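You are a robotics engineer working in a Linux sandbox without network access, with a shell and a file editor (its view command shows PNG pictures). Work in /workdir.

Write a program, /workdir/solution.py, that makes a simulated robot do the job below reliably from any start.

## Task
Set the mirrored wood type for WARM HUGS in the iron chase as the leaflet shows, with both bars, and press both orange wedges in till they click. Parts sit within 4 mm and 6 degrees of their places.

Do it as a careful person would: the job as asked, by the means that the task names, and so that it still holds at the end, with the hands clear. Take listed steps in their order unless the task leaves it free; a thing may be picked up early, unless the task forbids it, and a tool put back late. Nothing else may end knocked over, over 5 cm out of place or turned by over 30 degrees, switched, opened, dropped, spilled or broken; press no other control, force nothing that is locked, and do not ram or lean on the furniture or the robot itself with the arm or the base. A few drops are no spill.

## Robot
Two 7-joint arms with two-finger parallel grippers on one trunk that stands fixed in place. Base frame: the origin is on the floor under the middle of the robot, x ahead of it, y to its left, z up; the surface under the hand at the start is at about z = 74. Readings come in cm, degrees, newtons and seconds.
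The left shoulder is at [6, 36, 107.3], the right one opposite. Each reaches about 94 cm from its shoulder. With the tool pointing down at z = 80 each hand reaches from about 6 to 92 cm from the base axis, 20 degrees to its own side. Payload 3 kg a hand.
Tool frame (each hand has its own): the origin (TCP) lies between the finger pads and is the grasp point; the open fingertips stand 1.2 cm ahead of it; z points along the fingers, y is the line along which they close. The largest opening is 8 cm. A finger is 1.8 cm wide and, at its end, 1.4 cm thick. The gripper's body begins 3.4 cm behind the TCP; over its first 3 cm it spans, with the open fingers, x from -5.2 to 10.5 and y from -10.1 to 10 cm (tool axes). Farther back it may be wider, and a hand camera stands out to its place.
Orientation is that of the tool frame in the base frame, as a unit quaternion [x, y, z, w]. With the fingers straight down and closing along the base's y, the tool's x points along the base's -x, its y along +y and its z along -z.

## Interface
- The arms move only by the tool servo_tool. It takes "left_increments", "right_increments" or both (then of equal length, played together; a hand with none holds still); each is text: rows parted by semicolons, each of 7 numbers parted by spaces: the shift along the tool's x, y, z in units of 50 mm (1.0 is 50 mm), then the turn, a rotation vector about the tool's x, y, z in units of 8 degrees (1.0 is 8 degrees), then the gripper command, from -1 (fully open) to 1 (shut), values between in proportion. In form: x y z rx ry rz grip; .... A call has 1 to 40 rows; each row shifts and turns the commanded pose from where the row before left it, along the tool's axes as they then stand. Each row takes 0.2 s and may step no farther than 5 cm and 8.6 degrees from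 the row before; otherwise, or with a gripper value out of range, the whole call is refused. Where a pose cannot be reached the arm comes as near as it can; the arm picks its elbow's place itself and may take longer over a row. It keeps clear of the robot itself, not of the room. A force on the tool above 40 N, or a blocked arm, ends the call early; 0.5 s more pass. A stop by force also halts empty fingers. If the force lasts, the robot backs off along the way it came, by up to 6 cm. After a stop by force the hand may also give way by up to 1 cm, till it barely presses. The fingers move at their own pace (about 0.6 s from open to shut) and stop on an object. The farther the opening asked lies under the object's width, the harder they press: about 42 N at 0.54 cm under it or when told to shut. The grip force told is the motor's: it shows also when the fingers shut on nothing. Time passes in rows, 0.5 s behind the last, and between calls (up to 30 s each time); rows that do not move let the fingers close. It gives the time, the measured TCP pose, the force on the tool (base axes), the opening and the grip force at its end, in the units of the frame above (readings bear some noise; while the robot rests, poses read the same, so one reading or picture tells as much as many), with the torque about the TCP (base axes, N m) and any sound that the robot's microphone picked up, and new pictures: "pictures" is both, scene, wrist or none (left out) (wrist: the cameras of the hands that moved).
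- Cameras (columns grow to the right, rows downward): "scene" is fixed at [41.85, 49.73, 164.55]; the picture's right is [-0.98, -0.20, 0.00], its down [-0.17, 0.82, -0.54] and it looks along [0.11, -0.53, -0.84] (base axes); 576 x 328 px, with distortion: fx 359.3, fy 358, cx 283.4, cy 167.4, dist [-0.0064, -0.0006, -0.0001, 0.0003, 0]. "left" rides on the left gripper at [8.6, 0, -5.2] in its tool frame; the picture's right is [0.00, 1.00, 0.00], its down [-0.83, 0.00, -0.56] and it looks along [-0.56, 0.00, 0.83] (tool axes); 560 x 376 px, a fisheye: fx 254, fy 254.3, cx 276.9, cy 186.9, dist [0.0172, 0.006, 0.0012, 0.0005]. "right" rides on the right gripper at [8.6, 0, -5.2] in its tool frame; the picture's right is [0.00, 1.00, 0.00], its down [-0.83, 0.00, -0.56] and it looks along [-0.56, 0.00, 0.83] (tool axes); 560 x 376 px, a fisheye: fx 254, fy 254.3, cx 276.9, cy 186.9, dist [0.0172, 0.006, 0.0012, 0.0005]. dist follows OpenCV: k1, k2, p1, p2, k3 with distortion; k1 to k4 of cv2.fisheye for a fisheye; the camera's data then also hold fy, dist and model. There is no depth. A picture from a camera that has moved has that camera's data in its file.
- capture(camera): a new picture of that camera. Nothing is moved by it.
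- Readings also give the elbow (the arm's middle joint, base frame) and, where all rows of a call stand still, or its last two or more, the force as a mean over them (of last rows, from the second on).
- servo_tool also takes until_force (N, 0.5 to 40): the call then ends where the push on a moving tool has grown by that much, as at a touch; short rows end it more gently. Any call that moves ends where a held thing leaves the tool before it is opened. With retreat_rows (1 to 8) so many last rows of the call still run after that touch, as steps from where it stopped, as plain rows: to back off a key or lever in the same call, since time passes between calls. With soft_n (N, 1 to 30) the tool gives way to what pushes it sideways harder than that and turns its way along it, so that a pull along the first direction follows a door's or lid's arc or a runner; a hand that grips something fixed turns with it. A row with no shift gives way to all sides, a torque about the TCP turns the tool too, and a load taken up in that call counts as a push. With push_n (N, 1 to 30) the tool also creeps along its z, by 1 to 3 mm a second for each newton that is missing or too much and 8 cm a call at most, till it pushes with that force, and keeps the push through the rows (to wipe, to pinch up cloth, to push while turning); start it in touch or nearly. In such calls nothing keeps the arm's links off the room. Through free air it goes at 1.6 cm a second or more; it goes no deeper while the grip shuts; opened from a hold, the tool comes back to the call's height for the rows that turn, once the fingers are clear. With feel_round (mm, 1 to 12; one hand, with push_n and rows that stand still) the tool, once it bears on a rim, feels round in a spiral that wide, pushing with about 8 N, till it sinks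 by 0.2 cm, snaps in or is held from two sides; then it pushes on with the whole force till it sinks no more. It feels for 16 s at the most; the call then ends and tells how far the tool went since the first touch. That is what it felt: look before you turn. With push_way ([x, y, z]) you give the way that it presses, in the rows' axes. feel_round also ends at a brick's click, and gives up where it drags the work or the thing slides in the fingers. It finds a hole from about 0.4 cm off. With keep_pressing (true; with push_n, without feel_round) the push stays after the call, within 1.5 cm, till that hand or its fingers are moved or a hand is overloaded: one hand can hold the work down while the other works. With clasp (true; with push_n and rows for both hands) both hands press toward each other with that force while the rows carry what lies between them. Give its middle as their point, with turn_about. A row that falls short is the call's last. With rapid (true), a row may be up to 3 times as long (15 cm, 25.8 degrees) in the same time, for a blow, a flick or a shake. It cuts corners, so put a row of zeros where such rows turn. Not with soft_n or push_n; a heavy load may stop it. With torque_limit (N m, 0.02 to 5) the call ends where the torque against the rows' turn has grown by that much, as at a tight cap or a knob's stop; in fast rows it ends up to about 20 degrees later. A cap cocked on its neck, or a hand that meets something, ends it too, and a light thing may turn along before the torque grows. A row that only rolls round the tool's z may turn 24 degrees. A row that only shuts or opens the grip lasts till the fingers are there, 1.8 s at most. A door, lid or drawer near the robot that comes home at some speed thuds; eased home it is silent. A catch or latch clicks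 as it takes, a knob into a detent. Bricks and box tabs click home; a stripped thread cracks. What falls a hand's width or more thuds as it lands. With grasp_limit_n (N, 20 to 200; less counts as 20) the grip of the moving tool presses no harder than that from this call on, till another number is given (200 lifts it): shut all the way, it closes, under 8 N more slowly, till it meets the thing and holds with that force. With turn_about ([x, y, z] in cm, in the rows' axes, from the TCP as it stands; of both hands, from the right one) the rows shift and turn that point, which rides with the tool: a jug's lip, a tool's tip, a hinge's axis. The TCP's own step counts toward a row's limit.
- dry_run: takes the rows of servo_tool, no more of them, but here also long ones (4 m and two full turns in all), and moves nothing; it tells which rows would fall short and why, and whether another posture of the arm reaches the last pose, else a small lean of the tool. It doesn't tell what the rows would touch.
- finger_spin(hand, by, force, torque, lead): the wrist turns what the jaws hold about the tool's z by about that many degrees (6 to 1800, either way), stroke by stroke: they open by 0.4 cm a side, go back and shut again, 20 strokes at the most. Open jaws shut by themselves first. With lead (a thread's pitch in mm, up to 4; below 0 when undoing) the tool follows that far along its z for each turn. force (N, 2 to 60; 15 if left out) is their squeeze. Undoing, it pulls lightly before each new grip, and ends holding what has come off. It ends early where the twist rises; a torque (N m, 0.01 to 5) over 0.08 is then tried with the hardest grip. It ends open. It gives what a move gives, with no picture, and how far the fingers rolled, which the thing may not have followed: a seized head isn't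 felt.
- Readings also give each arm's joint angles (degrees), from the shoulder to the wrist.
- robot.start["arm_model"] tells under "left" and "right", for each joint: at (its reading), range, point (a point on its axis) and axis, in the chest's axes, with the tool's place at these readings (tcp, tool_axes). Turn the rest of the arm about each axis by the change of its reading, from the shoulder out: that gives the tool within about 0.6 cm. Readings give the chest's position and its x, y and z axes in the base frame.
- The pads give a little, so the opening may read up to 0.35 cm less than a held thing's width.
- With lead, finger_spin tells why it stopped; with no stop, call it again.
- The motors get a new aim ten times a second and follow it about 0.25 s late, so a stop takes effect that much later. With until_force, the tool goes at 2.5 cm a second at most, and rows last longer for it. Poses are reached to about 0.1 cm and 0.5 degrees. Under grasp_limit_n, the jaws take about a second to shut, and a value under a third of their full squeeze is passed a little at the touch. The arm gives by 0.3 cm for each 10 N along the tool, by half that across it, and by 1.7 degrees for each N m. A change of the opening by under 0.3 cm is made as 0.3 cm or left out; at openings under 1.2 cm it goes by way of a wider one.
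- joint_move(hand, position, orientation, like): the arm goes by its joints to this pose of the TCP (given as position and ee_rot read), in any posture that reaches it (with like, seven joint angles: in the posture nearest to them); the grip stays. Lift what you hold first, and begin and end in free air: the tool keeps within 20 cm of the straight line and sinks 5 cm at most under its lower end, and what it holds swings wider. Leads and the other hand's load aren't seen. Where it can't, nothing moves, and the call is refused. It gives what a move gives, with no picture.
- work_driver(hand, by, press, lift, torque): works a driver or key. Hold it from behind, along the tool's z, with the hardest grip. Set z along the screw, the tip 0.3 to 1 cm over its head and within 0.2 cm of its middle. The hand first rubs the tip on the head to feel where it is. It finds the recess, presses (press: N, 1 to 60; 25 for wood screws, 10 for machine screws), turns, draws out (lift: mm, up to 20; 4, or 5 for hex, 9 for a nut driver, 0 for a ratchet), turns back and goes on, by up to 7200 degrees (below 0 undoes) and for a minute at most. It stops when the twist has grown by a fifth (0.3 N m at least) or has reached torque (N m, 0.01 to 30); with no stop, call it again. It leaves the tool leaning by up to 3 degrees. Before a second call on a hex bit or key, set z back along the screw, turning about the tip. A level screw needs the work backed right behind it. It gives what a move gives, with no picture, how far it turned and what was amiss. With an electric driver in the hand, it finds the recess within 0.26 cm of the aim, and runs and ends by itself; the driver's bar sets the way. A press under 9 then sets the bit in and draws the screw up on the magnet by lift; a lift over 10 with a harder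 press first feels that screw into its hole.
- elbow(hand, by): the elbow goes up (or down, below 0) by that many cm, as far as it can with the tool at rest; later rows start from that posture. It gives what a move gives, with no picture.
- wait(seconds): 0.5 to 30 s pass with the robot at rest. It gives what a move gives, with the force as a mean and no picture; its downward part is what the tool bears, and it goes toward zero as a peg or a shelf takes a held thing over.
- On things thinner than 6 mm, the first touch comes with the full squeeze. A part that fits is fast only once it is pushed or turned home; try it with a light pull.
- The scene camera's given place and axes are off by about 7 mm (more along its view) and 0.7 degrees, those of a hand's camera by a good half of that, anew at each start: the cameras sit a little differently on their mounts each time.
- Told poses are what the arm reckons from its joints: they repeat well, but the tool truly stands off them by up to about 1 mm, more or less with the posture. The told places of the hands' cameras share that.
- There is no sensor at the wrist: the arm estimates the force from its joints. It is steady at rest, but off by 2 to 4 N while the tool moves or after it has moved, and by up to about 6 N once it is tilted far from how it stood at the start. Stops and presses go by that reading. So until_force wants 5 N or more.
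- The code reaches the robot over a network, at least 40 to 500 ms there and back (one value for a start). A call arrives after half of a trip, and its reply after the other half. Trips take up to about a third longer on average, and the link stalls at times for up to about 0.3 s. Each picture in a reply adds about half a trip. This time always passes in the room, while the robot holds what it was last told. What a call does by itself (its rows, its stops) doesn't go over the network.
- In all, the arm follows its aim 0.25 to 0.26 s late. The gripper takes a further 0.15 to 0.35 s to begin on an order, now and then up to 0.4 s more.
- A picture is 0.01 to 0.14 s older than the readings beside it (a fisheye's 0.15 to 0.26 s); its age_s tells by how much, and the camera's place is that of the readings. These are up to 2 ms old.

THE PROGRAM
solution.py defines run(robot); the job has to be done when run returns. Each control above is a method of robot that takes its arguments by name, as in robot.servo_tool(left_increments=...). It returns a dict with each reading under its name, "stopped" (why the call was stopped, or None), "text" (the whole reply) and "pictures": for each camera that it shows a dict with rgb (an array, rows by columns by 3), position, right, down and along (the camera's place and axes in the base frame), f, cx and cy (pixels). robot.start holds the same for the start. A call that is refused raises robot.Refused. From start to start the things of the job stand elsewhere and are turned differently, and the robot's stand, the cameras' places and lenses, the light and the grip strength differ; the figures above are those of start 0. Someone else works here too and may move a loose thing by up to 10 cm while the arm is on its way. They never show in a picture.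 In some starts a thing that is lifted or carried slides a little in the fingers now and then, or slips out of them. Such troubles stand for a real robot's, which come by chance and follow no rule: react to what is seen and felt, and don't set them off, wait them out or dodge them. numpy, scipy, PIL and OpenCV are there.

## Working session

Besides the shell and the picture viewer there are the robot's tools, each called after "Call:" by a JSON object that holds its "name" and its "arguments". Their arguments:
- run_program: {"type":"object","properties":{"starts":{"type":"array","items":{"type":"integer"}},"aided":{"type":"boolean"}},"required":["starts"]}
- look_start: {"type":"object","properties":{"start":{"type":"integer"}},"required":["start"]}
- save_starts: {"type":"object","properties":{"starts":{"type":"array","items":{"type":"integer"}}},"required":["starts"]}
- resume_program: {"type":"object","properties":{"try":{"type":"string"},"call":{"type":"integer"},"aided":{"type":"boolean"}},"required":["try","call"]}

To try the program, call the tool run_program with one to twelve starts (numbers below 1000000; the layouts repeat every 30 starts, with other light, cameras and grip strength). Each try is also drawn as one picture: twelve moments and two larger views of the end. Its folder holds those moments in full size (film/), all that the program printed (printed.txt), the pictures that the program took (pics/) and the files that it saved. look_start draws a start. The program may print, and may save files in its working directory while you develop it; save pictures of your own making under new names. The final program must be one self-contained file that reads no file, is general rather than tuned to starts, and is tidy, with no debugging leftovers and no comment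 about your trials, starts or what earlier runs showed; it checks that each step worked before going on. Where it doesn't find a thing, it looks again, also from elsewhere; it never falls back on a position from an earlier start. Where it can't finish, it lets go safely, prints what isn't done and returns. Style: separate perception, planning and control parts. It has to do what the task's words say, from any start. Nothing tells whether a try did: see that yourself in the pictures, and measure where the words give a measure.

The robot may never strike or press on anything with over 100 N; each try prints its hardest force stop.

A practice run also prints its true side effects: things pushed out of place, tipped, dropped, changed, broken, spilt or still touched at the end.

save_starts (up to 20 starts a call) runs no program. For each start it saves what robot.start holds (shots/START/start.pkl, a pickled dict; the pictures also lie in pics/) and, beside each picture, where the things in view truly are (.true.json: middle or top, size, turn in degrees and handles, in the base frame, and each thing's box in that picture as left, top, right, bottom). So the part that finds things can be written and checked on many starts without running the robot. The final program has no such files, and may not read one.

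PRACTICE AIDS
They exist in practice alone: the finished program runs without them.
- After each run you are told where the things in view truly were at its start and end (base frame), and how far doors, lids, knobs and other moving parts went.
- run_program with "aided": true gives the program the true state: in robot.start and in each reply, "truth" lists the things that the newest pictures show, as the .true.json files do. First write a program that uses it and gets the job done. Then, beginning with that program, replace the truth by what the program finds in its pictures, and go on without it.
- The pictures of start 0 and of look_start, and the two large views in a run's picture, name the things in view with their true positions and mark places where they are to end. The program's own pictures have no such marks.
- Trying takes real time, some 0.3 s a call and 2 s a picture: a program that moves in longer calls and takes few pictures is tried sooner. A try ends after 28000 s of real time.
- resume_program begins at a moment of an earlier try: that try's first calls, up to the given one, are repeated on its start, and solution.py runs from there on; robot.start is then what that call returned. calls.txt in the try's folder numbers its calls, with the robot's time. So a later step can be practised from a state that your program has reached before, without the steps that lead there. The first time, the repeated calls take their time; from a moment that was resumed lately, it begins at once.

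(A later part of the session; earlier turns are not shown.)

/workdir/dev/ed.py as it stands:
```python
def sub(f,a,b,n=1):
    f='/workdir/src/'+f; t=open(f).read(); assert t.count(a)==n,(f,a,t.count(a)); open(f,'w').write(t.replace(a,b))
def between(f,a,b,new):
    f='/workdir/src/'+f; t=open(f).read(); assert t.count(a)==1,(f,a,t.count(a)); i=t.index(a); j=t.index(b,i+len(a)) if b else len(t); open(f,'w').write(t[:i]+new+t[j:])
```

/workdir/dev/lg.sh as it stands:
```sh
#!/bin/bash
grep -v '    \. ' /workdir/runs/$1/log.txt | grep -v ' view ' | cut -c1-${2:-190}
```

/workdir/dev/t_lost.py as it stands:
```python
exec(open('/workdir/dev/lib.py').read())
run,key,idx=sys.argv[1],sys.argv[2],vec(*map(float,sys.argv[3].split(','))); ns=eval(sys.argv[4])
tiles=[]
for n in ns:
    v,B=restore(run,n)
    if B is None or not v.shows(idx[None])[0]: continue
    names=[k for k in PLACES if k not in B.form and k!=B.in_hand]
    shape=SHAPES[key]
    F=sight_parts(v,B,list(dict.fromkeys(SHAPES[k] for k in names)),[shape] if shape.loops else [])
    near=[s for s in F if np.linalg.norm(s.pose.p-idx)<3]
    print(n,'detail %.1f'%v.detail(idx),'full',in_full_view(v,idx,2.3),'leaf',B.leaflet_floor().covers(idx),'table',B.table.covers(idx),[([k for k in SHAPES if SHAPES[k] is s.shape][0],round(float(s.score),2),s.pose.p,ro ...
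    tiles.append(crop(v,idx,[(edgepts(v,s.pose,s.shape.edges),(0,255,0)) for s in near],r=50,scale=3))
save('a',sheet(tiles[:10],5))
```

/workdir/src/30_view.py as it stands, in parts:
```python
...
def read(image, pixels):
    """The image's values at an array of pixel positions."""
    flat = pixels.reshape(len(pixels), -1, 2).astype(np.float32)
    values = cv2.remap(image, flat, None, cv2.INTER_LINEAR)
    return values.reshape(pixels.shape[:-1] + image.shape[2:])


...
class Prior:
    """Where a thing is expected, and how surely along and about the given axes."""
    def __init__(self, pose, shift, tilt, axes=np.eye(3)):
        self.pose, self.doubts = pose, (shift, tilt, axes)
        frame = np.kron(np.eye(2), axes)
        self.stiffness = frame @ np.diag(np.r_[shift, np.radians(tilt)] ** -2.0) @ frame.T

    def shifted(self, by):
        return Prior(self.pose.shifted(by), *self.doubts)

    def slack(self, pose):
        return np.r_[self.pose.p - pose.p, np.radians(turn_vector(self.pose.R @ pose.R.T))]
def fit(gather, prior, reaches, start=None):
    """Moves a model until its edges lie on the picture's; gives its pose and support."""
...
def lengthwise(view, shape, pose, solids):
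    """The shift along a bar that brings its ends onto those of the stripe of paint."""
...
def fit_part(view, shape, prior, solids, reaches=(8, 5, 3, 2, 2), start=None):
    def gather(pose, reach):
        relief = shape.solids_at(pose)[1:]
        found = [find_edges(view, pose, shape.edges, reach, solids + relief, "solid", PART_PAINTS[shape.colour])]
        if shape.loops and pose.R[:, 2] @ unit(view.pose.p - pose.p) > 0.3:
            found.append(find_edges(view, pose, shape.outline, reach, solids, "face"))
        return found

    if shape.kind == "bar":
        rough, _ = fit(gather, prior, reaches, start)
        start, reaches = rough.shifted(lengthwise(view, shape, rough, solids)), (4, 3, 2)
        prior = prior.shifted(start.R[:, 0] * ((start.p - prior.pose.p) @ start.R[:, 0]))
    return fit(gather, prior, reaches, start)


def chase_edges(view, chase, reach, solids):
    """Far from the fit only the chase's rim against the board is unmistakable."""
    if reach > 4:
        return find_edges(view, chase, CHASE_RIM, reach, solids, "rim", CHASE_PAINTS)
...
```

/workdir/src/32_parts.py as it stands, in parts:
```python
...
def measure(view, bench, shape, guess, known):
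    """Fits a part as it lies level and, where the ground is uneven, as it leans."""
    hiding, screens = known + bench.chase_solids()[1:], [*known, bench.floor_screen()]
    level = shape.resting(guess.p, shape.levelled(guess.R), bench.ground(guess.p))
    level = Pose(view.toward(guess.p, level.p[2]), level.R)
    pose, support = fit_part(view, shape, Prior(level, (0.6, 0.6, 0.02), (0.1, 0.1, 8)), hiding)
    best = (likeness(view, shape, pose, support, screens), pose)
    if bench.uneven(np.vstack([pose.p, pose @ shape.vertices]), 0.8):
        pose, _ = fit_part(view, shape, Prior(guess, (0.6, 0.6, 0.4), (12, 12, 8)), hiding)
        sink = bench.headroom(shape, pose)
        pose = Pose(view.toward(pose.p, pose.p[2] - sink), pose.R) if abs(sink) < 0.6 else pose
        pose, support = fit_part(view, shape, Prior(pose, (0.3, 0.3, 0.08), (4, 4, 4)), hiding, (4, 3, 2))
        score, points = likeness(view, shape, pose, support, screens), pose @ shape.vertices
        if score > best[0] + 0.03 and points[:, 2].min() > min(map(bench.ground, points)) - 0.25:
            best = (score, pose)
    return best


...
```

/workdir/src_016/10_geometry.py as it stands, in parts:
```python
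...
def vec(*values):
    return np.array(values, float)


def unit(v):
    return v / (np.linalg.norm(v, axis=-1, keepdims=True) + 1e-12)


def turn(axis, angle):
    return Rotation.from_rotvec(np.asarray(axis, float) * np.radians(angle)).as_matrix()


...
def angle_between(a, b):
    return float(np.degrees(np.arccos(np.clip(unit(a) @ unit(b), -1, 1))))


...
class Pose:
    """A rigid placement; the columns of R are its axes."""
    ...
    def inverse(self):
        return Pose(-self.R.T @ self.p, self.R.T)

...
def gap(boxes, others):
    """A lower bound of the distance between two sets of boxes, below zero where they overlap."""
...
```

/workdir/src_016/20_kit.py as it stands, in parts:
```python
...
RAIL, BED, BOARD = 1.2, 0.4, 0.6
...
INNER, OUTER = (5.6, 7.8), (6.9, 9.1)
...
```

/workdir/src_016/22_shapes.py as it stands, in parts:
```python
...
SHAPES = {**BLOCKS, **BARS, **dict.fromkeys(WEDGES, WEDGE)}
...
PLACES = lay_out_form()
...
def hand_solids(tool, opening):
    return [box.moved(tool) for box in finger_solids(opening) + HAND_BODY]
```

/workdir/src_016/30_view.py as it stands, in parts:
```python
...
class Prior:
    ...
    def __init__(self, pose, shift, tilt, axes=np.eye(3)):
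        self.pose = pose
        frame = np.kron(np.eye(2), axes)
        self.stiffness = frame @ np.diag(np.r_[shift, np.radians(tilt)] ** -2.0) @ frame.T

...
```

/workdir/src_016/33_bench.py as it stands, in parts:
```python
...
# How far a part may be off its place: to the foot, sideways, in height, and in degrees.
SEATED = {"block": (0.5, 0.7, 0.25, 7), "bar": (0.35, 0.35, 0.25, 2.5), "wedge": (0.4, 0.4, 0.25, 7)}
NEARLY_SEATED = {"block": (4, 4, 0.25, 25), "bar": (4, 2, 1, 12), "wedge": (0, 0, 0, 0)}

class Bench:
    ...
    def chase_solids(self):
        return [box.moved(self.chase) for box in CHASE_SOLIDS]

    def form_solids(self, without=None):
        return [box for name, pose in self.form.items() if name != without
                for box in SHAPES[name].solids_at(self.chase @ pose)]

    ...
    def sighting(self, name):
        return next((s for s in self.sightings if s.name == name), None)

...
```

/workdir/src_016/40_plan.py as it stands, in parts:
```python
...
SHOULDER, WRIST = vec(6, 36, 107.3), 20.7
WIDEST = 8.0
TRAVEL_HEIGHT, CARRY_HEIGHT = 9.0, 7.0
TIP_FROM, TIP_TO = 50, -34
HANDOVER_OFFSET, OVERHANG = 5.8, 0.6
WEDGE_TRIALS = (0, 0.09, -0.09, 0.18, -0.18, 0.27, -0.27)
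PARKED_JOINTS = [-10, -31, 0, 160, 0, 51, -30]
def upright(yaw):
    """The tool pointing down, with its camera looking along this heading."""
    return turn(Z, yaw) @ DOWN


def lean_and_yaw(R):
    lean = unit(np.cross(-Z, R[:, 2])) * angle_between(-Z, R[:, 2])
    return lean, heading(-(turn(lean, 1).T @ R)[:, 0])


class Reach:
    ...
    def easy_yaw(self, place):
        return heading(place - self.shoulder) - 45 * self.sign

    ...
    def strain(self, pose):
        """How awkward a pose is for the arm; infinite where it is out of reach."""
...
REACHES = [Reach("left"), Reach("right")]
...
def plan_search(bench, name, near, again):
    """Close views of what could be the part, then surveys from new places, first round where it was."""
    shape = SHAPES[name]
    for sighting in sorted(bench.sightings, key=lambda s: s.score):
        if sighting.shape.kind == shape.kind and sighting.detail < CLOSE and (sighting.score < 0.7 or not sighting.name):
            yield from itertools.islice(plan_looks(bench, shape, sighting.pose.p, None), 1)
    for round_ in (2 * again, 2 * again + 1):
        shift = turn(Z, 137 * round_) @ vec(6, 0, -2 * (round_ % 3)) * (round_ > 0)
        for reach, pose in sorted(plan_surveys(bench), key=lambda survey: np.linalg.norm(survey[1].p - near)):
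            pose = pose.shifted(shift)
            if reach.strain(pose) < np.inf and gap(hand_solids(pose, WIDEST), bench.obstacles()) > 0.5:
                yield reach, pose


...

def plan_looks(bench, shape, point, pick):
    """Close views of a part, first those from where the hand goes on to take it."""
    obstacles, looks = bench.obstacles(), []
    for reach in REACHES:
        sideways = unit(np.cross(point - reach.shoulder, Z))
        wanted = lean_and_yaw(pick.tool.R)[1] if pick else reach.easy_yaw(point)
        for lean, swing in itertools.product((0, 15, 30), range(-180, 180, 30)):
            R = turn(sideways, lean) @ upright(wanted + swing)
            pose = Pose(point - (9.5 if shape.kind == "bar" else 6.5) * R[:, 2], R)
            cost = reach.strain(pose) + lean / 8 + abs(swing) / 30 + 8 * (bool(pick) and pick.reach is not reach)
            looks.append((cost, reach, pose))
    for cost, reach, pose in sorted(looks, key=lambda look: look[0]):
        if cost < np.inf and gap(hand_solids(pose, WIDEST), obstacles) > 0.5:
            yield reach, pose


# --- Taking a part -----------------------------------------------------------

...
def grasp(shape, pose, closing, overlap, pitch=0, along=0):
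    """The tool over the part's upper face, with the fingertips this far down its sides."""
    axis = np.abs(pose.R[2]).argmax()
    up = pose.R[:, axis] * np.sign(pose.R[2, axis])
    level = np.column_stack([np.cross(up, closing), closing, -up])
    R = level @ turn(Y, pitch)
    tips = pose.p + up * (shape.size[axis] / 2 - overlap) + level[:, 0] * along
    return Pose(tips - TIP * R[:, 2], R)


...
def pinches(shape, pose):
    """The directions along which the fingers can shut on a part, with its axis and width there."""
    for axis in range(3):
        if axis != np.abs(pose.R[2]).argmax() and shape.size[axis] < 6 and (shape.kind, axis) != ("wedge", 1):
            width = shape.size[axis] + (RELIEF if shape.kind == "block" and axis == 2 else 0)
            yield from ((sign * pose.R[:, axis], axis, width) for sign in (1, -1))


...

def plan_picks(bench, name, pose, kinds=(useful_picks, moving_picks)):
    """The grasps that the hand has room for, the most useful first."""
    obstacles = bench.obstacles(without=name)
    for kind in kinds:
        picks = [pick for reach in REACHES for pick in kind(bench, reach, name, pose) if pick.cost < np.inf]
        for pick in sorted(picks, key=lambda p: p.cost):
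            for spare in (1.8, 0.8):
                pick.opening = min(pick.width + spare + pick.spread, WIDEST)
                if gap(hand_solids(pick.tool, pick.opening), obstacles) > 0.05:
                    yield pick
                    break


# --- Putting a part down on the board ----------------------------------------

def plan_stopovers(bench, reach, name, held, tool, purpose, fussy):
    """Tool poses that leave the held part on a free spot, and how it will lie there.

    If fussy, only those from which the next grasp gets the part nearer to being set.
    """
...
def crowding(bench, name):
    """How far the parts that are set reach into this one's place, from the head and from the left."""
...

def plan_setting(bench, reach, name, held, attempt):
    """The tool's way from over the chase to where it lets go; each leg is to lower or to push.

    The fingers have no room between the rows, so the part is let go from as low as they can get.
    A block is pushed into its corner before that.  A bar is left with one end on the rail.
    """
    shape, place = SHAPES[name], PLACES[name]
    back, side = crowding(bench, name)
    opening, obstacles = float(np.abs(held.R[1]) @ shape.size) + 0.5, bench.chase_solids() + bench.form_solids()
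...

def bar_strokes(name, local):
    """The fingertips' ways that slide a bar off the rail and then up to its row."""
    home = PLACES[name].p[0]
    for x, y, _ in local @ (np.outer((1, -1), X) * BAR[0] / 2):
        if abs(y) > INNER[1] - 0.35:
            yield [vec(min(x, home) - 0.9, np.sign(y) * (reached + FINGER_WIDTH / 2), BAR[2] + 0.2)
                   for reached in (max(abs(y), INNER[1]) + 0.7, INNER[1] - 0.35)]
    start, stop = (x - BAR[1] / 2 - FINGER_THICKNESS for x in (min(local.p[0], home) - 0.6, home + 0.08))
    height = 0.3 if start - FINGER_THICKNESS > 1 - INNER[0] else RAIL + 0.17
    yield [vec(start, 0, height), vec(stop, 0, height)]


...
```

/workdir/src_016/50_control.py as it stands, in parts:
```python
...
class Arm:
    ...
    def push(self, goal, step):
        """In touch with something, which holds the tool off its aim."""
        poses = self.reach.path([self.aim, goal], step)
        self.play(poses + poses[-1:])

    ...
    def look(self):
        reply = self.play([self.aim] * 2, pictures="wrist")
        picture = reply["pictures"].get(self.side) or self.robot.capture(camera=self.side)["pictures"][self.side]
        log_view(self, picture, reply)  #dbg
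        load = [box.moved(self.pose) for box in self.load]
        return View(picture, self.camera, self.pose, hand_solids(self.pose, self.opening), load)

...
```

View /workdir/tmp/a.png

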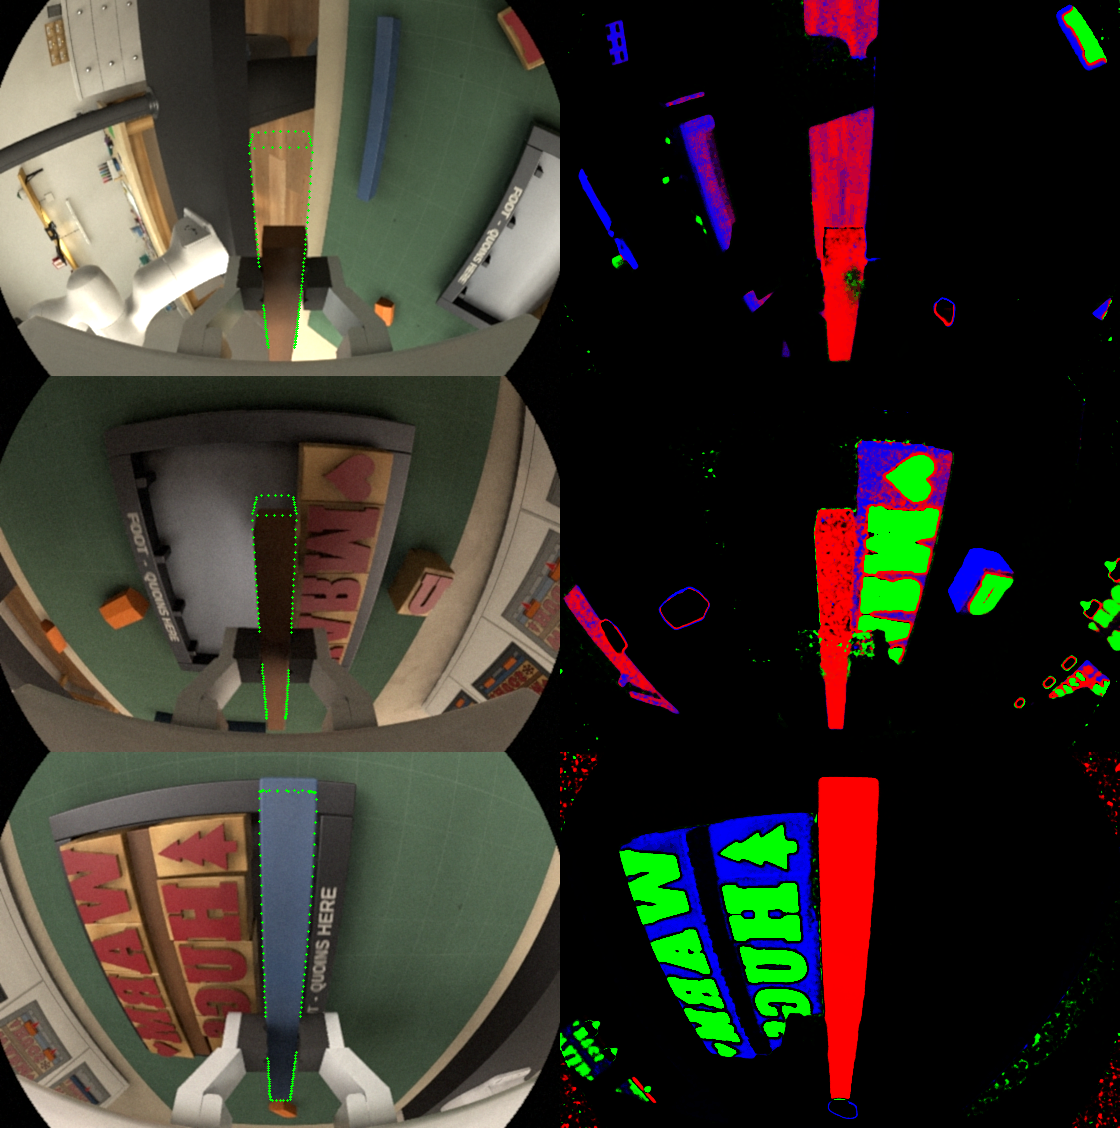

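```bash
cd /workdir && python - <<'EOF'
exec(open('/workdir/dev/ed.py').read())
sub('30_view.py','''        return found

    if shape.kind == "bar":
        rough, _ = fit(gather, prior, reaches, start)
        start, reaches = rough.shifted(lengthwise(view, shape, rough, solids)), (4, 3, 2)
        prior = prior.shifted(start.R[:, 0] * ((start.p - prior.pose.p) @ start.R[:, 0]))
    return fit(gather, prior, reaches, start)
''','''        return found
    return fit(gather, prior, reaches, start)


def fit_resting(view, shape, guess, shift, tilt, solids):
    """A bar's long edges say nothing of where its ends are, so these are looked for apart."""
    pose, support = fit_part(view, shape, Prior(guess, shift, tilt), solids)
    if shape.kind != "bar":
        return pose, support
    centred = pose.shifted(lengthwise(view, shape, pose, solids))
    return fit_part(view, shape, Prior(centred, shift, tilt), solids, (4, 3, 2))
''')
sub('30_view.py','''        self.pose, self.doubts = pose, (shift, tilt, axes)
''','''        self.pose = pose
''')
sub('30_view.py','''    def shifted(self, by):
        return Prior(self.pose.shifted(by), *self.doubts)

''','')
sub('32_parts.py','pose, support = fit_part(view, shape, Prior(level, (0.6, 0.6, 0.02), (0.1, 0.1, 8)), hiding)','pose, support = fit_resting(view, shape, level, (0.6, 0.6, 0.02), (0.1, 0.1, 8), hiding)')
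sub('32_parts.py','pose, _ = fit_part(view, shape, Prior(guess, (0.6, 0.6, 0.4), (12, 12, 8)), hiding)','pose, _ = fit_resting(view, shape, guess, (0.6, 0.6, 0.4), (12, 12, 8), hiding)')
sub('33_bench.py','"wedge": (0.4, 0.4, 0.25, 7)}','"wedge": (0.4, 0.4, 0.6, 7)}')
sub('33_bench.py','"bar": (4, 2, 1, 12)','"bar": (4, 3.5, 1, 12)')
EOF
python dev/t_bar2.py '016_start*' '014_start*' | awk '{a=$0; sub(/.*along /,"",a); a=a+0; if (a>0.2||a<-0.2) print; n++} END{print n}'; python dev/t_bar2.py 016_start11 | head -8; grep -h 'SET .* wedge' runs/01[46]*/log.txt | cut -c8-120
```

```text
6_start0 68 SIGHT foot 0.72 along -0.21 [-0.1   0.07] | old 0.67 1.11
6_start11 44 HOLD regl 0.55 along -2.29 [0.01 0.01] | old 0.54 -2.29
6_start11 47 SIGHT regl 0.83 along -0.49 [-0.03 -0.22] | old 0.80 -1.38
4_start25 49 SIGHT regl 0.88 along -0.22 [0.04 0.06] | old 0.87 -0.22
4_start25 50 HOLD regl 0.72 along 0.35 [ 0.05 -0.04] | old 0.73 0.34
4_start5 72 SIGHT foot 0.93 along -0.22 [-0.08  0.06] | old 0.93 -0.23
102
6_start11 43 SIGHT regl 0.78 along 0.01 [-0.02  0.02] | old 0.60 2.37
6_start11 44 HOLD regl 0.55 along -2.29 [0.01 0.01] | old 0.54 -2.29
6_start11 45 SET regl 0.73 along -0.07 [ 0.41 -0.7 ] | old 0.74 -1.43
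6_start11 46 SIGHT regl 0.85 along 0.03 [-0.14  0.26] | old 0.79 -1.38
6_start11 47 SIGHT regl 0.83 along -0.49 [-0.03 -0.22] | old 0.80 -1.38
6_start11 48 SIGHT regl 0.78 along 0.06 [-0.33 -0.7 ] | old 0.84 0.06
6_start11 49 SET regl 0.74 along 0.02 [ 0.06 -0.  ] | old 0.76 0.02
6_start11 77 SIGHT foot 0.87 along 0.13 [0.05 0.01] | old 0.88 0.21
SET left wedge 0.81 [0.04 0.07 0.03] [ 0.38 -2.44  0.55] vs truth [ 0.18  0.01 -0.01] yaw 0.0 tilt 2/0
SET right wedge 0.80 [ 0.09 -0.11  0.03] [ 0.48 -4.19  0.15] vs truth [ 0.15 -0.02 -0.05] yaw 0.5 tilt 4/0
SET left wedge 0.79 [-0.05  0.04 -0.01] [-0.05 -0.12 -0.29] vs truth [ 0.04 -0.01 -0.1 ] yaw -0.8 tilt 0/0
SET right wedge 0.88 [-0.12  0.02  0.36] [ 0.44  1.85 -0.3 ] vs truth [-0.1   0.08  0.26] yaw 0.2 tilt 2/0
SET left wedge 0.78 [0.05 0.12 0.08] [-0.87 -3.16  0.8 ] vs truth [ 0.26  0.03 -0.04] yaw -0.3 tilt 3/0
SET right wedge 0.84 [ 0.01 -0.03 -0.  ] [0.14 0.01 1.45] vs truth [-0.08 -0.12 -0.13] yaw -0.7 tilt 0/0
SET left wedge 0.74 [-0.06  0.05  0.01] [0.13 0.   1.2 ] vs truth [ 0.1   0.06 -0.14] yaw 0.2 tilt 0/0
SET right wedge 0.79 [-0.06 -0.12 -0.01] [0.13 0.   1.  ] vs truth [ 0.1  -0.11 -0.14] yaw -1.0 tilt 0/0
SET left wedge 0.75 [-0.07 -0.    0.01] [ 0.12 -0.02  1.17] vs truth [ 0.11 -0.02 -0.03] yaw 0.2 tilt 0/0
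SET right wedge 0.82 [-0.07 -0.08 -0.01] [ 0.12 -0.02  0.88] vs truth [ 0.11 -0.1  -0.03] yaw -0.0 tilt 0/0
SET left wedge 0.72 [0.03 0.09 0.01] [0.01 0.04 0.69] vs truth [ 0.24  0.07 -0.07] yaw -0.3 tilt 0/0
SET right wedge 0.83 [0.03 0.03 0.04] [ 0.08 -2.96 -0.11] vs truth [ 0.17 -0.07 -0.  ] yaw -0.2 tilt 3/0
SET left wedge 0.83 [-0.01  0.    0.07] [ 0.82 -1.53  0.34] vs truth [ 0.08  0.02 -0.01] yaw -0.7 tilt 2/0
SET right wedge 0.85 [-0.09 -0.02  0.01] [ 0.01  0.08 -0.2 ] vs truth [-0.02 -0.1  -0.08] yaw -0.3 tilt 0/0
SET left wedge 0.81 [-0.06 -0.02  0.01] [0.02 0.12 0.23] vs truth [-0.    0.05  0.03] yaw -0.9 tilt 0/0
SET right wedge 0.83 [-0.07 -0.06  0.01] [0.01 0.12 0.44] vs truth [-0.04  0.01  0.03] yaw 0.3 tilt 0/0
SET left wedge 0.73 [ 0.06 -0.05 -0.  ] [ 0.08 -0.14  0.52] vs truth [ 0.13 -0.06 -0.04] yaw -0.4 tilt 0/0
SET right wedge 0.72 [ 0.1  -0.04  0.04] [ 0.52 -4.34  0.72] vs truth [ 0.22 -0.    0.01] yaw -0.1 tilt 4/0
SET left wedge 0.65 [-0.29 -0.19  1.06] [ 2.71 11.31  0.54] vs truth [-0.21 -0.1   1.  ] yaw -0.4 tilt 12/0
SET right wedge 0.68 [-0.06  0.05 -0.02] [ 0.1  -0.12  0.97] vs truth [ 0.06  0.04 -0.06] yaw 0.3 tilt 0/0
SET right wedge 0.64 [-0.07  0.06 -0.02] [ 0.09 -0.15  1.37] vs truth [ 0.04  0.01 -0.08] yaw 0.7 tilt 0/0
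SET left wedge 0.64 [-0.3  -0.14  0.99] [ 0.4  10.85  0.03] vs truth [-0.23 -0.09  0.91] yaw -0.7 tilt 11/0
SET right wedge 0.66 [-0.09  0.06 -0.02] [ 0.08 -0.14 -0.19] vs truth [ 0.03  0.05 -0.09] yaw -0.8 tilt 0/0
SET left wedge 0.66 [-0.32 -0.16  1.13] [ 0.91 11.11  0.33] vs truth [-0.25 -0.08  1.05] yaw -0.4 tilt 11/0
SET right wedge 0.68 [-0.08  0.06 -0.02] [ 0.08 -0.15  1.35] vs truth [ 0.06  0.05 -0.08] yaw 0.6 tilt 0/0
SET left wedge 0.65 [-0.3  -0.13  1.01] [ 0.19 10.95  0.2 ] vs truth [-0.2  -0.04  0.93] yaw -0.5 tilt 11/0
SET right wedge 0.67 [-0.07  0.04 -0.02] [ 0.08 -0.13  1.5 ] vs truth [ 0.04  0.04 -0.09] yaw 0.8 tilt 0/0
SET left wedge 0.63 [-0.09  0.    0.06] [-0.38  3.52  0.44] vs truth [-0.03  0.1  -0.02] yaw -0.3 tilt 4/0
SET right wedge 0.67 [-0.11  0.03 -0.02] [ 0.06 -0.14  0.95] vs truth [0.07 0.05 0.01] yaw 0.3 tilt 0/0
SET left wedge 0.65 [-0.32 -0.21  1.13] [ 0.41 11.3   0.18] vs truth [-0.19 -0.1   1.14] yaw -0.5 tilt 11/0
SET left wedge 0.76 [ 0.07 -0.09  0.02] [ 0.   -3.37  0.23] vs truth [ 0.19 -0.08 -0.08] yaw 0.2 tilt 3/0
SET right wedge 0.77 [0.03 0.14 0.04] [ 0.99 -2.48 -0.16] vs truth [ 0.11 -0.01 -0.06] yaw 1.1 tilt 3/0
SET left wedge 0.72 [-0.06 -0.07 -0.01] [ 0.04 -0.15 -0.33] vs truth [ 0.01 -0.01 -0.13] yaw -0.4 tilt 0/0
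SET right wedge 0.70 [-0.09  0.04 -0.01] [ 0.04 -0.15 -0.59] vs truth [-0.02 -0.1  -0.13] yaw 0.4 tilt 0/0
SET left wedge 0.70 [-0.05 -0.05 -0.01] [ 0.06 -0.16 -0.02] vs truth [ 0.02 -0.01 -0.05] yaw -0.0 tilt 0/0
SET right wedge 0.76 [-0.07  0.02 -0.02] [ 0.05 -0.16 -0.35] vs truth [ 0.01 -0.04 -0.05] yaw 0.7 tilt 0/0
SET left wedge 0.74 [ 0.01 -0.13  0.1 ] [-1.94 -2.36 -0.92] vs truth [ 0.11 -0.06 -0.06] yaw -1.8 tilt 3/0
SET right wedge 0.69 [-0.16  0.06  0.27] [ 1.55 -1.58  0.71] vs truth [-0.05  0.    0.15] yaw 0.8 tilt 2/0
SET right wedge 0.66 [ 0.07  0.1  -0.01] [ 0.13 -0.02 -0.56] vs truth [ 0.14  0.05 -0.12] yaw 0.5 tilt 0/0
SET left wedge 0.53 [-0.06 -0.07  0.01] [ 0.13 -0.05 -0.52] vs truth [ 0.02  0.08 -0.15] yaw -1.4 tilt 0/0
SET right wedge 0.64 [-0.05  0.03 -0.01] [ 0.13 -0.05  0.4 ] vs truth [ 0.05 -0.02 -0.15] yaw 1.5 tilt 0/0
SET right wedge 0.61 [-0.06  0.02 -0.01] [ 0.12 -0.07  0.07] vs truth [ 0.01 -0.   -0.16] yaw 1.1 tilt 0/0
SET left wedge 0.51 [-0.07 -0.04  0.  ] [ 0.13 -0.07 -0.23] vs truth [-0.01  0.14 -0.16] yaw -1.2 tilt 0/0
SET right wedge 0.63 [-0.05  0.02 -0.02] [ 0.12 -0.09  0.01] vs truth [ 0.02 -0.01 -0.15] yaw 1.2 tilt 0/0
SET left wedge 0.47 [-0.06 -0.42  0.  ] [ 0.12 -0.09 -0.77] vs truth [-0.02 -0.26 -0.15] yaw -1.5 tilt 0/0
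SET right wedge 0.60 [-0.05  0.02 -0.02] [ 0.12 -0.12 -0.72] vs truth [ 0.04 -0.01 -0.17] yaw 0.4 tilt 0/0
SET left wedge 0.54 [-0.08 -0.05 -0.  ] [ 0.12 -0.13  0.36] vs truth [-0.    0.12 -0.17] yaw -0.5 tilt 0/0
SET right wedge 0.62 [-0.06  0.03 -0.02] [ 0.12 -0.14  0.56] vs truth [ 0.03 -0.01 -0.17] yaw 1.7 tilt 0/0
SET left wedge 0.64 [-0.35 -0.2   0.55] [-0.51 12.11  0.45] vs truth [-0.27 -0.04  0.39] yaw -0.3 tilt 12/0
SET left wedge 0.73 [-0.22 -0.09  0.36] [-1.47 -2.   -0.6 ] vs truth [-0.09  0.03  0.2 ] yaw -1.7 tilt 2/0
SET right wedge 0.59 [-0.07  0.04 -0.02] [ 0.15 -0.17  0.06] vs truth [ 0.02 -0.02 -0.17] yaw 1.3 tilt 0/0
SET left wedge 0.52 [-0.06 -0.03 -0.  ] [ 0.14 -0.17  0.07] vs truth [-0.01  0.11 -0.17] yaw -0.7 tilt 0/0
SET right wedge 0.61 [-0.06  0.03 -0.03] [ 0.14 -0.19 -0.08] vs truth [-0.   -0.   -0.19] yaw 1.1 tilt 0/0
SET left wedge 0.53 [-0.07 -0.06 -0.01] [ 0.14 -0.19 -0.29] vs truth [-0.04  0.11 -0.19] yaw -1.1 tilt 0/0
SET right wedge 0.63 [-0.07  0.03 -0.03] [ 0.14 -0.19  0.08] vs truth [ 0.01 -0.02 -0.18] yaw 1.3 tilt 0/0
SET left wedge 0.53 [-0.05 -0.04 -0.01] [ 0.15 -0.19 -0.13] vs truth [-0.    0.11 -0.18] yaw -0.9 tilt 0/0
SET right wedge 0.63 [-0.07  0.02 -0.03] [ 0.14 -0.2  -0.15] vs truth [ 0.02 -0.03 -0.17] yaw 1.1 tilt 0/0
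SET left wedge 0.49 [-0.06  0.02 -0.01] [ 0.14 -0.2  -0.07] vs truth [-0.    0.16 -0.17] yaw -0.8 tilt 0/0
SET left wedge 0.77 [ 0.03 -0.01  0.04] [ 1.05 -2.05  1.45] vs truth [ 0.07 -0.01  0.01] yaw 0.5 tilt 2/0
SET right wedge 0.76 [0.01 0.11 0.07] [ 1.24 -3.15  1.07] vs truth [ 0.13 -0.01  0.01] yaw 0.9 tilt 3/0
SET left wedge 0.67 [-0.05 -0.04 -0.01] [-0.07 -0.04  0.1 ] vs truth [ 0.09  0.01 -0.1 ] yaw -1.1 tilt 0/0
SET right wedge 0.66 [-0.09 -0.03  0.  ] [-0.07 -0.04  0.75] vs truth [ 0.01 -0.08 -0.1 ] yaw 0.5 tilt 0/0
SET left wedge 0.71 [-0.12 -0.07  0.04] [0.44 3.57 0.51] vs truth [0.03 0.02 0.04] yaw -0.8 tilt 4/0
SET right wedge 0.68 [-0.08 -0.03  0.  ] [-0.09 -0.03  0.39] vs truth [ 0.02 -0.05 -0.01] yaw 0.0 tilt 0/0
SET left wedge 0.72 [ 0.08 -0.07 -0.  ] [ 0.11 -2.39  0.45] vs truth [ 0.16 -0.06 -0.15] yaw -0.0 tilt 2/0
SET right wedge 0.69 [ 0.1   0.09 -0.01] [-0.   -0.16 -0.39] vs truth [ 0.14  0.06 -0.19] yaw 0.1 tilt 0/0
SET left wedge 0.69 [-0.11  0.01  0.03] [-1.57  3.15 -0.04] vs truth [-0.    0.03 -0.17] yaw -0.3 tilt 4/0
SET right wedge 0.78 [-0.08  0.06 -0.01] [-0.   -0.16  0.1 ] vs truth [-0.02 -0.02 -0.21] yaw 0.8 tilt 0/0
SET left wedge 0.68 [-0.07 -0.01 -0.01] [ 0.01 -0.16 -0.64] vs truth [-0.06  0.   -0.12] yaw -0.9 tilt 0/0
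SET right wedge 0.80 [-0.1   0.03 -0.01] [ 0.   -0.16 -0.12] vs truth [-0.03 -0.05 -0.12] yaw 0.6 tilt 0/0
SET left wedge 0.72 [-0.03 -0.04  0.01] [0.07 0.07 0.02] vs truth [ 0.31  0.02 -0.01] yaw 0.0 tilt 0/0
SET right wedge 0.72 [0.01 0.12 0.  ] [ 0.08  0.07 -0.12] vs truth [ 0.26  0.12 -0.  ] yaw -0.0 tilt 0/0
SET left wedge 0.68 [-0.09 -0.03  0.01] [ 0.08  0.07 -0.64] vs truth [ 0.19  0.1  -0.02] yaw -0.5 tilt 0/0
SET right wedge 0.71 [-0.08  0.04  0.  ] [ 0.08  0.07 -0.53] vs truth [ 0.11  0.07 -0.02] yaw -0.4 tilt 0/0
SET left wedge 0.70 [-0.07 -0.03  0.01] [ 0.09  0.04 -0.06] vs truth [0.13 0.19 0.07] yaw 0.1 tilt 0/0
SET right wedge 0.68 [-0.09  0.02 -0.  ] [ 0.09  0.04 -0.28] vs truth [0.13 0.14 0.07] yaw -0.1 tilt 0/0
SET left wedge 0.72 [ 0.06 -0.06 -0.01] [ 0.02 -0.13 -0.32] vs truth [ 0.22 -0.07 -0.15] yaw 0.3 tilt 0/0
SET right wedge 0.70 [ 0.08  0.09 -0.01] [ 0.06 -0.09  0.26] vs truth [ 0.09  0.03 -0.17] yaw -0.4 tilt 0/0
SET left wedge 0.67 [-0.11 -0.06  0.04] [ 0.44  2.97 -0.21] vs truth [ 0.01 -0.04 -0.14] yaw 0.3 tilt 3/0
SET right wedge 0.74 [-0.07  0.04 -0.01] [ 0.03 -0.09  0.23] vs truth [-0.02 -0.05 -0.18] yaw -0.3 tilt 0/0
SET left wedge 0.67 [-0.13 -0.02  0.05] [ 0.27  3.46 -0.16] vs truth [-0.07  0.01 -0.03] yaw 0.3 tilt 4/0
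SET right wedge 0.75 [-0.08  0.04 -0.01] [ 0.04 -0.06 -0.04] vs truth [-0.01 -0.03 -0.08] yaw -0.6 tilt 0/0
SET left wedge 0.71 [0.06 0.02 0.03] [-0.04 -2.91 -0.5 ] vs truth [ 0.12  0.06 -0.12] yaw -0.9 tilt 3/0
SET right wedge 0.67 [ 0.08 -0.05 -0.01] [ 0.09 -0.05  0.35] vs truth [ 0.09 -0.1  -0.16] yaw 0.0 tilt 0/0
SET left wedge 0.65 [-0.07 -0.01  0.  ] [ 0.09 -0.07 -0.3 ] vs truth [-0.03  0.04 -0.19] yaw -0.4 tilt 0/0
SET right wedge 0.75 [-0.07 -0.   -0.01] [ 0.09 -0.07  0.39] vs truth [-0.01 -0.05 -0.19] yaw 0.3 tilt 0/0
SET left wedge 0.66 [-0.37 -0.18  0.58] [ 3.28 12.41 -0.03] vs truth [-0.27 -0.15  0.48] yaw -0.6 tilt 13/0
SET right wedge 0.74 [-0.1   0.03 -0.01] [ 0.1  -0.08  0.53] vs truth [ 0.01 -0.03 -0.1 ] yaw 0.4 tilt 0/0
```

```bash
cd /workdir && dev/lg.sh 016_start22 170 | grep -n -E ' A |SETBACK' | head -30; grep -n -B1 'SIGHT A' runs/016_start22/log.txt | grep view | tr '\n' ' '
```

```text
25: 255.7 SIGHT A none
26: 263.7 SIGHT A none
27: 271.8 SIGHT A none
28: 280.5 SIGHT A none
29: 280.5 SETBACK A the A is not to be made out
30: 291.1 SIGHT A none
31: 300.5 SIGHT A 0.95 13.87 [84.62 35.33 75.54] -92.88 12.70 vs truth [0.22 0.13 0.14] yaw 0.1 tilt 13/13 [0.95]
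32: 300.5 PICK A left move [84.3  35.35 76.83] ([ -1.1  -17.27   0.  ] -2.84) 56.00
33: 309.8 HOLD A 0.78 [ 0.09  0.06 -0.11] [0.26 1.53 0.1 ] vs truth [0.06 0.15 0.14] yaw -0.1 tilt 14/13
34: 324.4 SIGHT A 1.03 15.51 [77.86 33.9  75.75] -90.17 0.00 vs truth [0.16 0.   0.05] yaw -0.2 tilt 0/0 [1.03]
35: 324.4 PICK A left set [77.86 33.9  77.2 ] ([-0.  0.  0.] -90.17) 1.05
36: 335.6 HOLD A 0.98 [-0.02  0.14 -0.05] [0.02 0.3  0.26] vs truth [ 0.21 -0.04  0.14] yaw -0.4 tilt 0/0
39: 349.3 SET A 1.01 [-0.06 -0.11 -0.01] [ 0.17  0.02 -0.77] vs truth [ 0.12 -0.08  0.05] yaw 0.2 tilt 0/0
107: 766.8 SET A 0.94 [ 0.01 -0.04  0.  ] [-0.07  0.    0.02] vs truth [0.18 0.05 0.01] yaw 0.1 tilt 0/0
151: 953.6 SET A 0.95 [ 0.01 -0.05 -0.01] [0.08 0.07 0.21] vs truth [0.2  0.05 0.03] yaw 0.3 tilt 0/0
167:1007.5 SET A 0.94 [ 0.02 -0.07 -0.  ] [ 0.09  0.03 -0.04] vs truth [0.23 0.03 0.02] yaw 0.1 tilt 0/0
187- 255.7 view 38 left 194- 263.7 view 40 left 201- 271.8 view 42 left 208- 280.5 view 44 left 218- 291.1 view 46 left 225- 300.5 view 48 left 241- 324.4 view 50 left 
```

```bash
cd /workdir && python dev/t_lost.py 016_start22 A 84.4,35.2,75.4 'range(37,49)'
```

```text
37 detail 15.4 full True leaf False table True [('A', 0.97, array([84.61, 35.28, 75.55]), 13)] known [(None, 0.78)]
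38 detail 14.0 full True leaf False table True [('heart', 0.63, array([84.29, 35.74, 75.84]), 5)] known [('A', 0.97)]
39 detail 6.6 full True leaf False table True [('A', 0.78, array([84.68, 34.96, 75.36]), 20)] known [(None, 0.63)]
40 detail 14.0 full True leaf False table True [('heart', 0.69, array([84.32, 35.49, 76.11]), 12)] known [('A', 0.78)]
41 detail 6.6 full True leaf False table True [('A', 0.77, array([84.68, 34.96, 75.36]), 20)] known [(None, 0.69)]
42 detail 14.1 full True leaf False table True [('heart', 0.68, array([84.27, 35.53, 76.15]), 12)] known [('A', 0.77)]
43 detail 6.6 full True leaf False table True [('A', 0.78, array([84.68, 34.96, 75.36]), 20)] known [(None, 0.68)]
44 detail 14.0 full True leaf False table True [('heart', 0.68, array([84.29, 35.48, 76.15]), 13)] known [('A', 0.78)]
45 detail 5.9 full True leaf False table True [('A', 0.73, array([84.38, 35.46, 75.55]), 20)] known [(None, 0.68)]
46 detail 13.8 full True leaf False table True [('fir', 0.68, array([84.81, 35.13, 75.78]), 25)] known [('A', 0.73)]
47 detail 7.7 full True leaf False table True [('A', 0.78, array([84.76, 34.98, 75.39]), 20)] known [(None, 0.68)]
48 detail 14.5 full True leaf False table True [('A', 0.95, array([84.62, 35.33, 75.54]), 13)] known [('A', 0.78)]
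```

View /workdir/tmp/a.png

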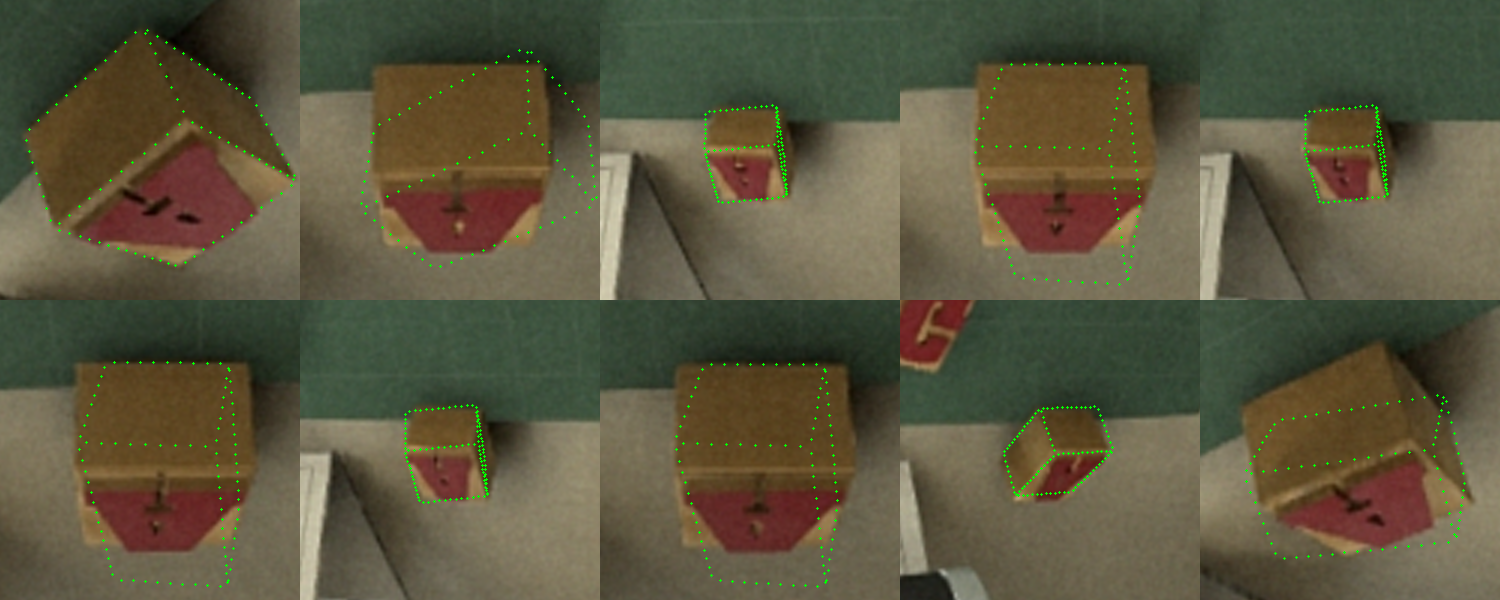

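```bash
cd /workdir && python - <<'EOF'
exec(open('/workdir/dev/ed.py').read())
# looks
between('40_plan.py','def plan_looks(','# --- Taking a part','''def upper_face(pose):
    """Which of a part's axes stands most nearly upright, and its way up."""
    axis = np.abs(pose.R[2]).argmax()
    return axis, pose.R[:, axis] * np.sign(pose.R[2, axis])


def plan_looks(bench, shape, pose, pick):
    """Close views of a part's upper face, first those from where the hand goes on to take it."""
    obstacles, looks = bench.obstacles(), []
    for reach in REACHES:
        sideways = unit(np.cross(pose.p - reach.shoulder, Z))
        wanted = lean_and_yaw(pick.tool.R)[1] if pick else reach.easy_yaw(pose.p)
        for lean, swing in itertools.product((0, 15, 30), range(-180, 180, 30)):
            R = turn(sideways, lean) @ upright(wanted + swing)
            tool = Pose(pose.p - (9.5 if shape.kind == "bar" else 6.5) * R[:, 2], R)
            slant = angle_between(tool @ EYE - pose.p, upper_face(pose)[1])
            cost = reach.strain(tool) + lean / 8 + abs(swing) / 30 + max(0, slant - 42) / 3
            looks.append((cost + 8 * (bool(pick) and pick.reach is not reach), reach, tool))
    for cost, reach, tool in sorted(looks, key=lambda look: look[0]):
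        if cost < np.inf and gap(hand_solids(tool, WIDEST), obstacles) > 0.5:
            yield reach, tool


''')
sub('40_plan.py','plan_looks(bench, shape, sighting.pose.p, None)','plan_looks(bench, shape, sighting.pose, None)')
sub('40_plan.py','''WIDEST = 8.0
''','''WIDEST, EYE = 8.0, vec(8.6, 0, -5.2)
''')
sub('40_plan.py','''    axis = np.abs(pose.R[2]).argmax()
    up = pose.R[:, axis] * np.sign(pose.R[2, axis])
    level =''','''    axis, up = upper_face(pose)
    level =''')
sub('40_plan.py','if axis != np.abs(pose.R[2]).argmax() and','if axis != upper_face(pose)[0] and')
# picks with clearance
between('40_plan.py','def plan_picks(','# --- Putting a part down','''def plan_picks(bench, name, pose, kinds=(useful_picks, moving_picks)):
    """The grasps that the hand has room for, the most useful first and the tight ones last."""
    obstacles, things = bench.obstacles(without=name), bench.things(without=name)
    for kind in kinds:
        picks = [pick for reach in REACHES for pick in kind(bench, reach, name, pose) if pick.cost < np.inf]
        tight = []
        for pick in sorted(picks, key=lambda p: p.cost):
            for spare in (1.8, 0.8):
                pick.opening = min(pick.width + spare + pick.spread, WIDEST)
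                hand = hand_solids(pick.tool, pick.opening)
                if gap(hand, obstacles) > 0.05 and gap(hand, things) > 0.25:
                    yield pick
                    break
            else:
                tight += [pick] * (gap(hand, obstacles) > 0.05)
        yield from tight


''')
# setting
between('40_plan.py','def plan_setting(','def bar_strokes(','''def plan_settings(bench, reach, name, held):
    """Ways of the tool from over the chase to where it lets go, to be tried one after the other.

    Each leg is to lower or to push.  The fingers have no room between the rows, so the part is let go
    from as low as they can get.  A block is pushed into its corner before that, a bar is left with
    one end on the rail, and a wedge feels for the gap between its ribs.
    """
    shape, place = SHAPES[name], PLACES[name]
    head, left = crowding(bench, name)
    opening, obstacles = float(np.abs(held.R[1]) @ shape.size) + 0.5, bench.chase_solids() + bench.form_solids()

    def tool(x, y, z):
        return bench.chase @ place.shifted((x, y, z)) @ held.inverse()

    def lowest(*spots, floor=0.12):
        return next((z for z in np.arange(floor, 2.5, 0.05)
                     if all(gap(hand_solids(tool(x, y, z), opening), obstacles) > 0.17 for x, y in spots)), 2.5)

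    def wedge_way(aside):
        spot = (-0.1, aside)
        return [("lower", tool(*spot, 2.0)), ("lower", tool(*spot, lowest(spot)))]

    def bar_way(spare):
        spot = (-head - 0.35 - spare, OVERHANG * reach.sign)
        return [("lower", tool(*spot, 3.0)), ("lower", tool(*spot, lowest(spot, floor=RAIL + 0.05)))]

    def block_way(spare):
        x, y = -head - 0.25 - spare, -left - 0.25 - spare
        drop = lowest((x, y), (0.1, 0.1))
        legs = [("lower", tool(x, y, 2.8))]
        if place.p[1] - shape.size[0] / 2 + y > 0.15 - INNER[1]:
            return legs + [("lower", tool(x, y, drop)), ("push", tool(0.1, 0.1, drop))]
        over, home = max(drop, RAIL + 0.3), 0.13 + 0.7 * spare
        return legs + [("lower", tool(x, y, over)), ("push", tool(x, home, over)),
                       ("lower", tool(x, home - 0.03, drop)), ("push", tool(0.1, 0.08, drop))]

    if shape.kind == "wedge":
        return map(wedge_way, WEDGE_TRIALS)
    return map(bar_way if shape.kind == "bar" else block_way, (0, 0.1, 0.2))


''')
sub('40_plan.py','WEDGE_TRIALS = (0, 0.09, -0.09, 0.18, -0.18, 0.27, -0.27)','WEDGE_TRIALS = (0, 0.08, -0.08, 0.16, -0.16, 0.24, -0.24)')
EOF
grep -n 'lower\|push' src/60_job.py | head -20; awk '/PICK S /{f=1} f{print} /SET S/{if(f)exit}' runs/016_start0/log.txt | cut -c1-170 | tail -14
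```

```text
245:            if kind == "push":
246:                arm.push(goal, step=0.1)
249:        if legs[-1][0] == "push":
250:            arm.push(Pose(arm.pose.p, arm.aim.R), step=0.1)
260:            arm.push(stop, step=0.1)
362:            arm.push(arm.aim.shifted(-0.08 * Z), step=0.1)
364:        arm.push(head.shifted(0.3 * Z), step=0.04)
 413.6 view 53 right
 413.6 HOLD S 0.95 [ 0.01 -0.01 -0.08] [-0.12  0.82  0.07] vs truth [0.04 0.02 0.09] yaw -0.7 tilt 1/0
 413.6 chase [ 0.02  0.09 -0.  ] 0.79 0.88
 414.6    . r [59.06  1.45 80.37] [0.04 0.04 0.08] 0.2 F [ 0.6 -0.1  0.3] w 3.52 J 38/39/-4 E -20/126    
 416.6    . r [59.06  1.46 78.74] [-0.   -0.01 -0.02] 0.2 F [-0.4 -0.3 -0.3] w 3.52 J 38/41/-3 E -19/125 8   
 418.4    . r [59.41  1.81 78.74] [-0.09 -0.16 -0.03] 0.2 F [-3.7 -3.   1.1] w 3.52 J 38/41/-3 E -19/125    
 419.6    . r [59.32  1.65 78.71] [-0.01 -0.02  0.  ] 0.2 F [-0.8 -0.1 -0.6] w 3.52 J 38/41/-3 E -19/125    
 420.8    . r [59.32  1.65 78.71] [-0.01 -0.02  0.  ] 0.2 F [-0.8  0.2 -0.4] w 4.00 J 38/41/-3 E -19/125    
 422.4    . r [59.32  1.65 82.7 ] [ 0.06 -0.04 -0.06] 0.2 F [ 0.4  0.1 -0.9] w 4.00 J 38/36/-3 E -20/127    
 423.7    . r [59.34  1.64 82.55] [0.04 0.   0.03] 0.2 F [ 0.3  0.  -0.5] w 8.00 J 38/36/-3 E -20/127    
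 424.5    . r [59.35  1.64 82.56] [0.03 0.   0.02] 0.2 F [ 0.4  0.1 -0.4] w 8.00 J 38/36/-3 E -20/127    
 424.5 view 54 right
 424.5 chase [-0.03 -0.06  0.  ] 0.23 0.81
 424.5 SET S 0.94 [-0.09 -0.08 -0.  ] [-0.15 -0.01 -1.24] vs truth [ 0.04  0.19 -0.05] yaw -0.0 tilt 0/0
```

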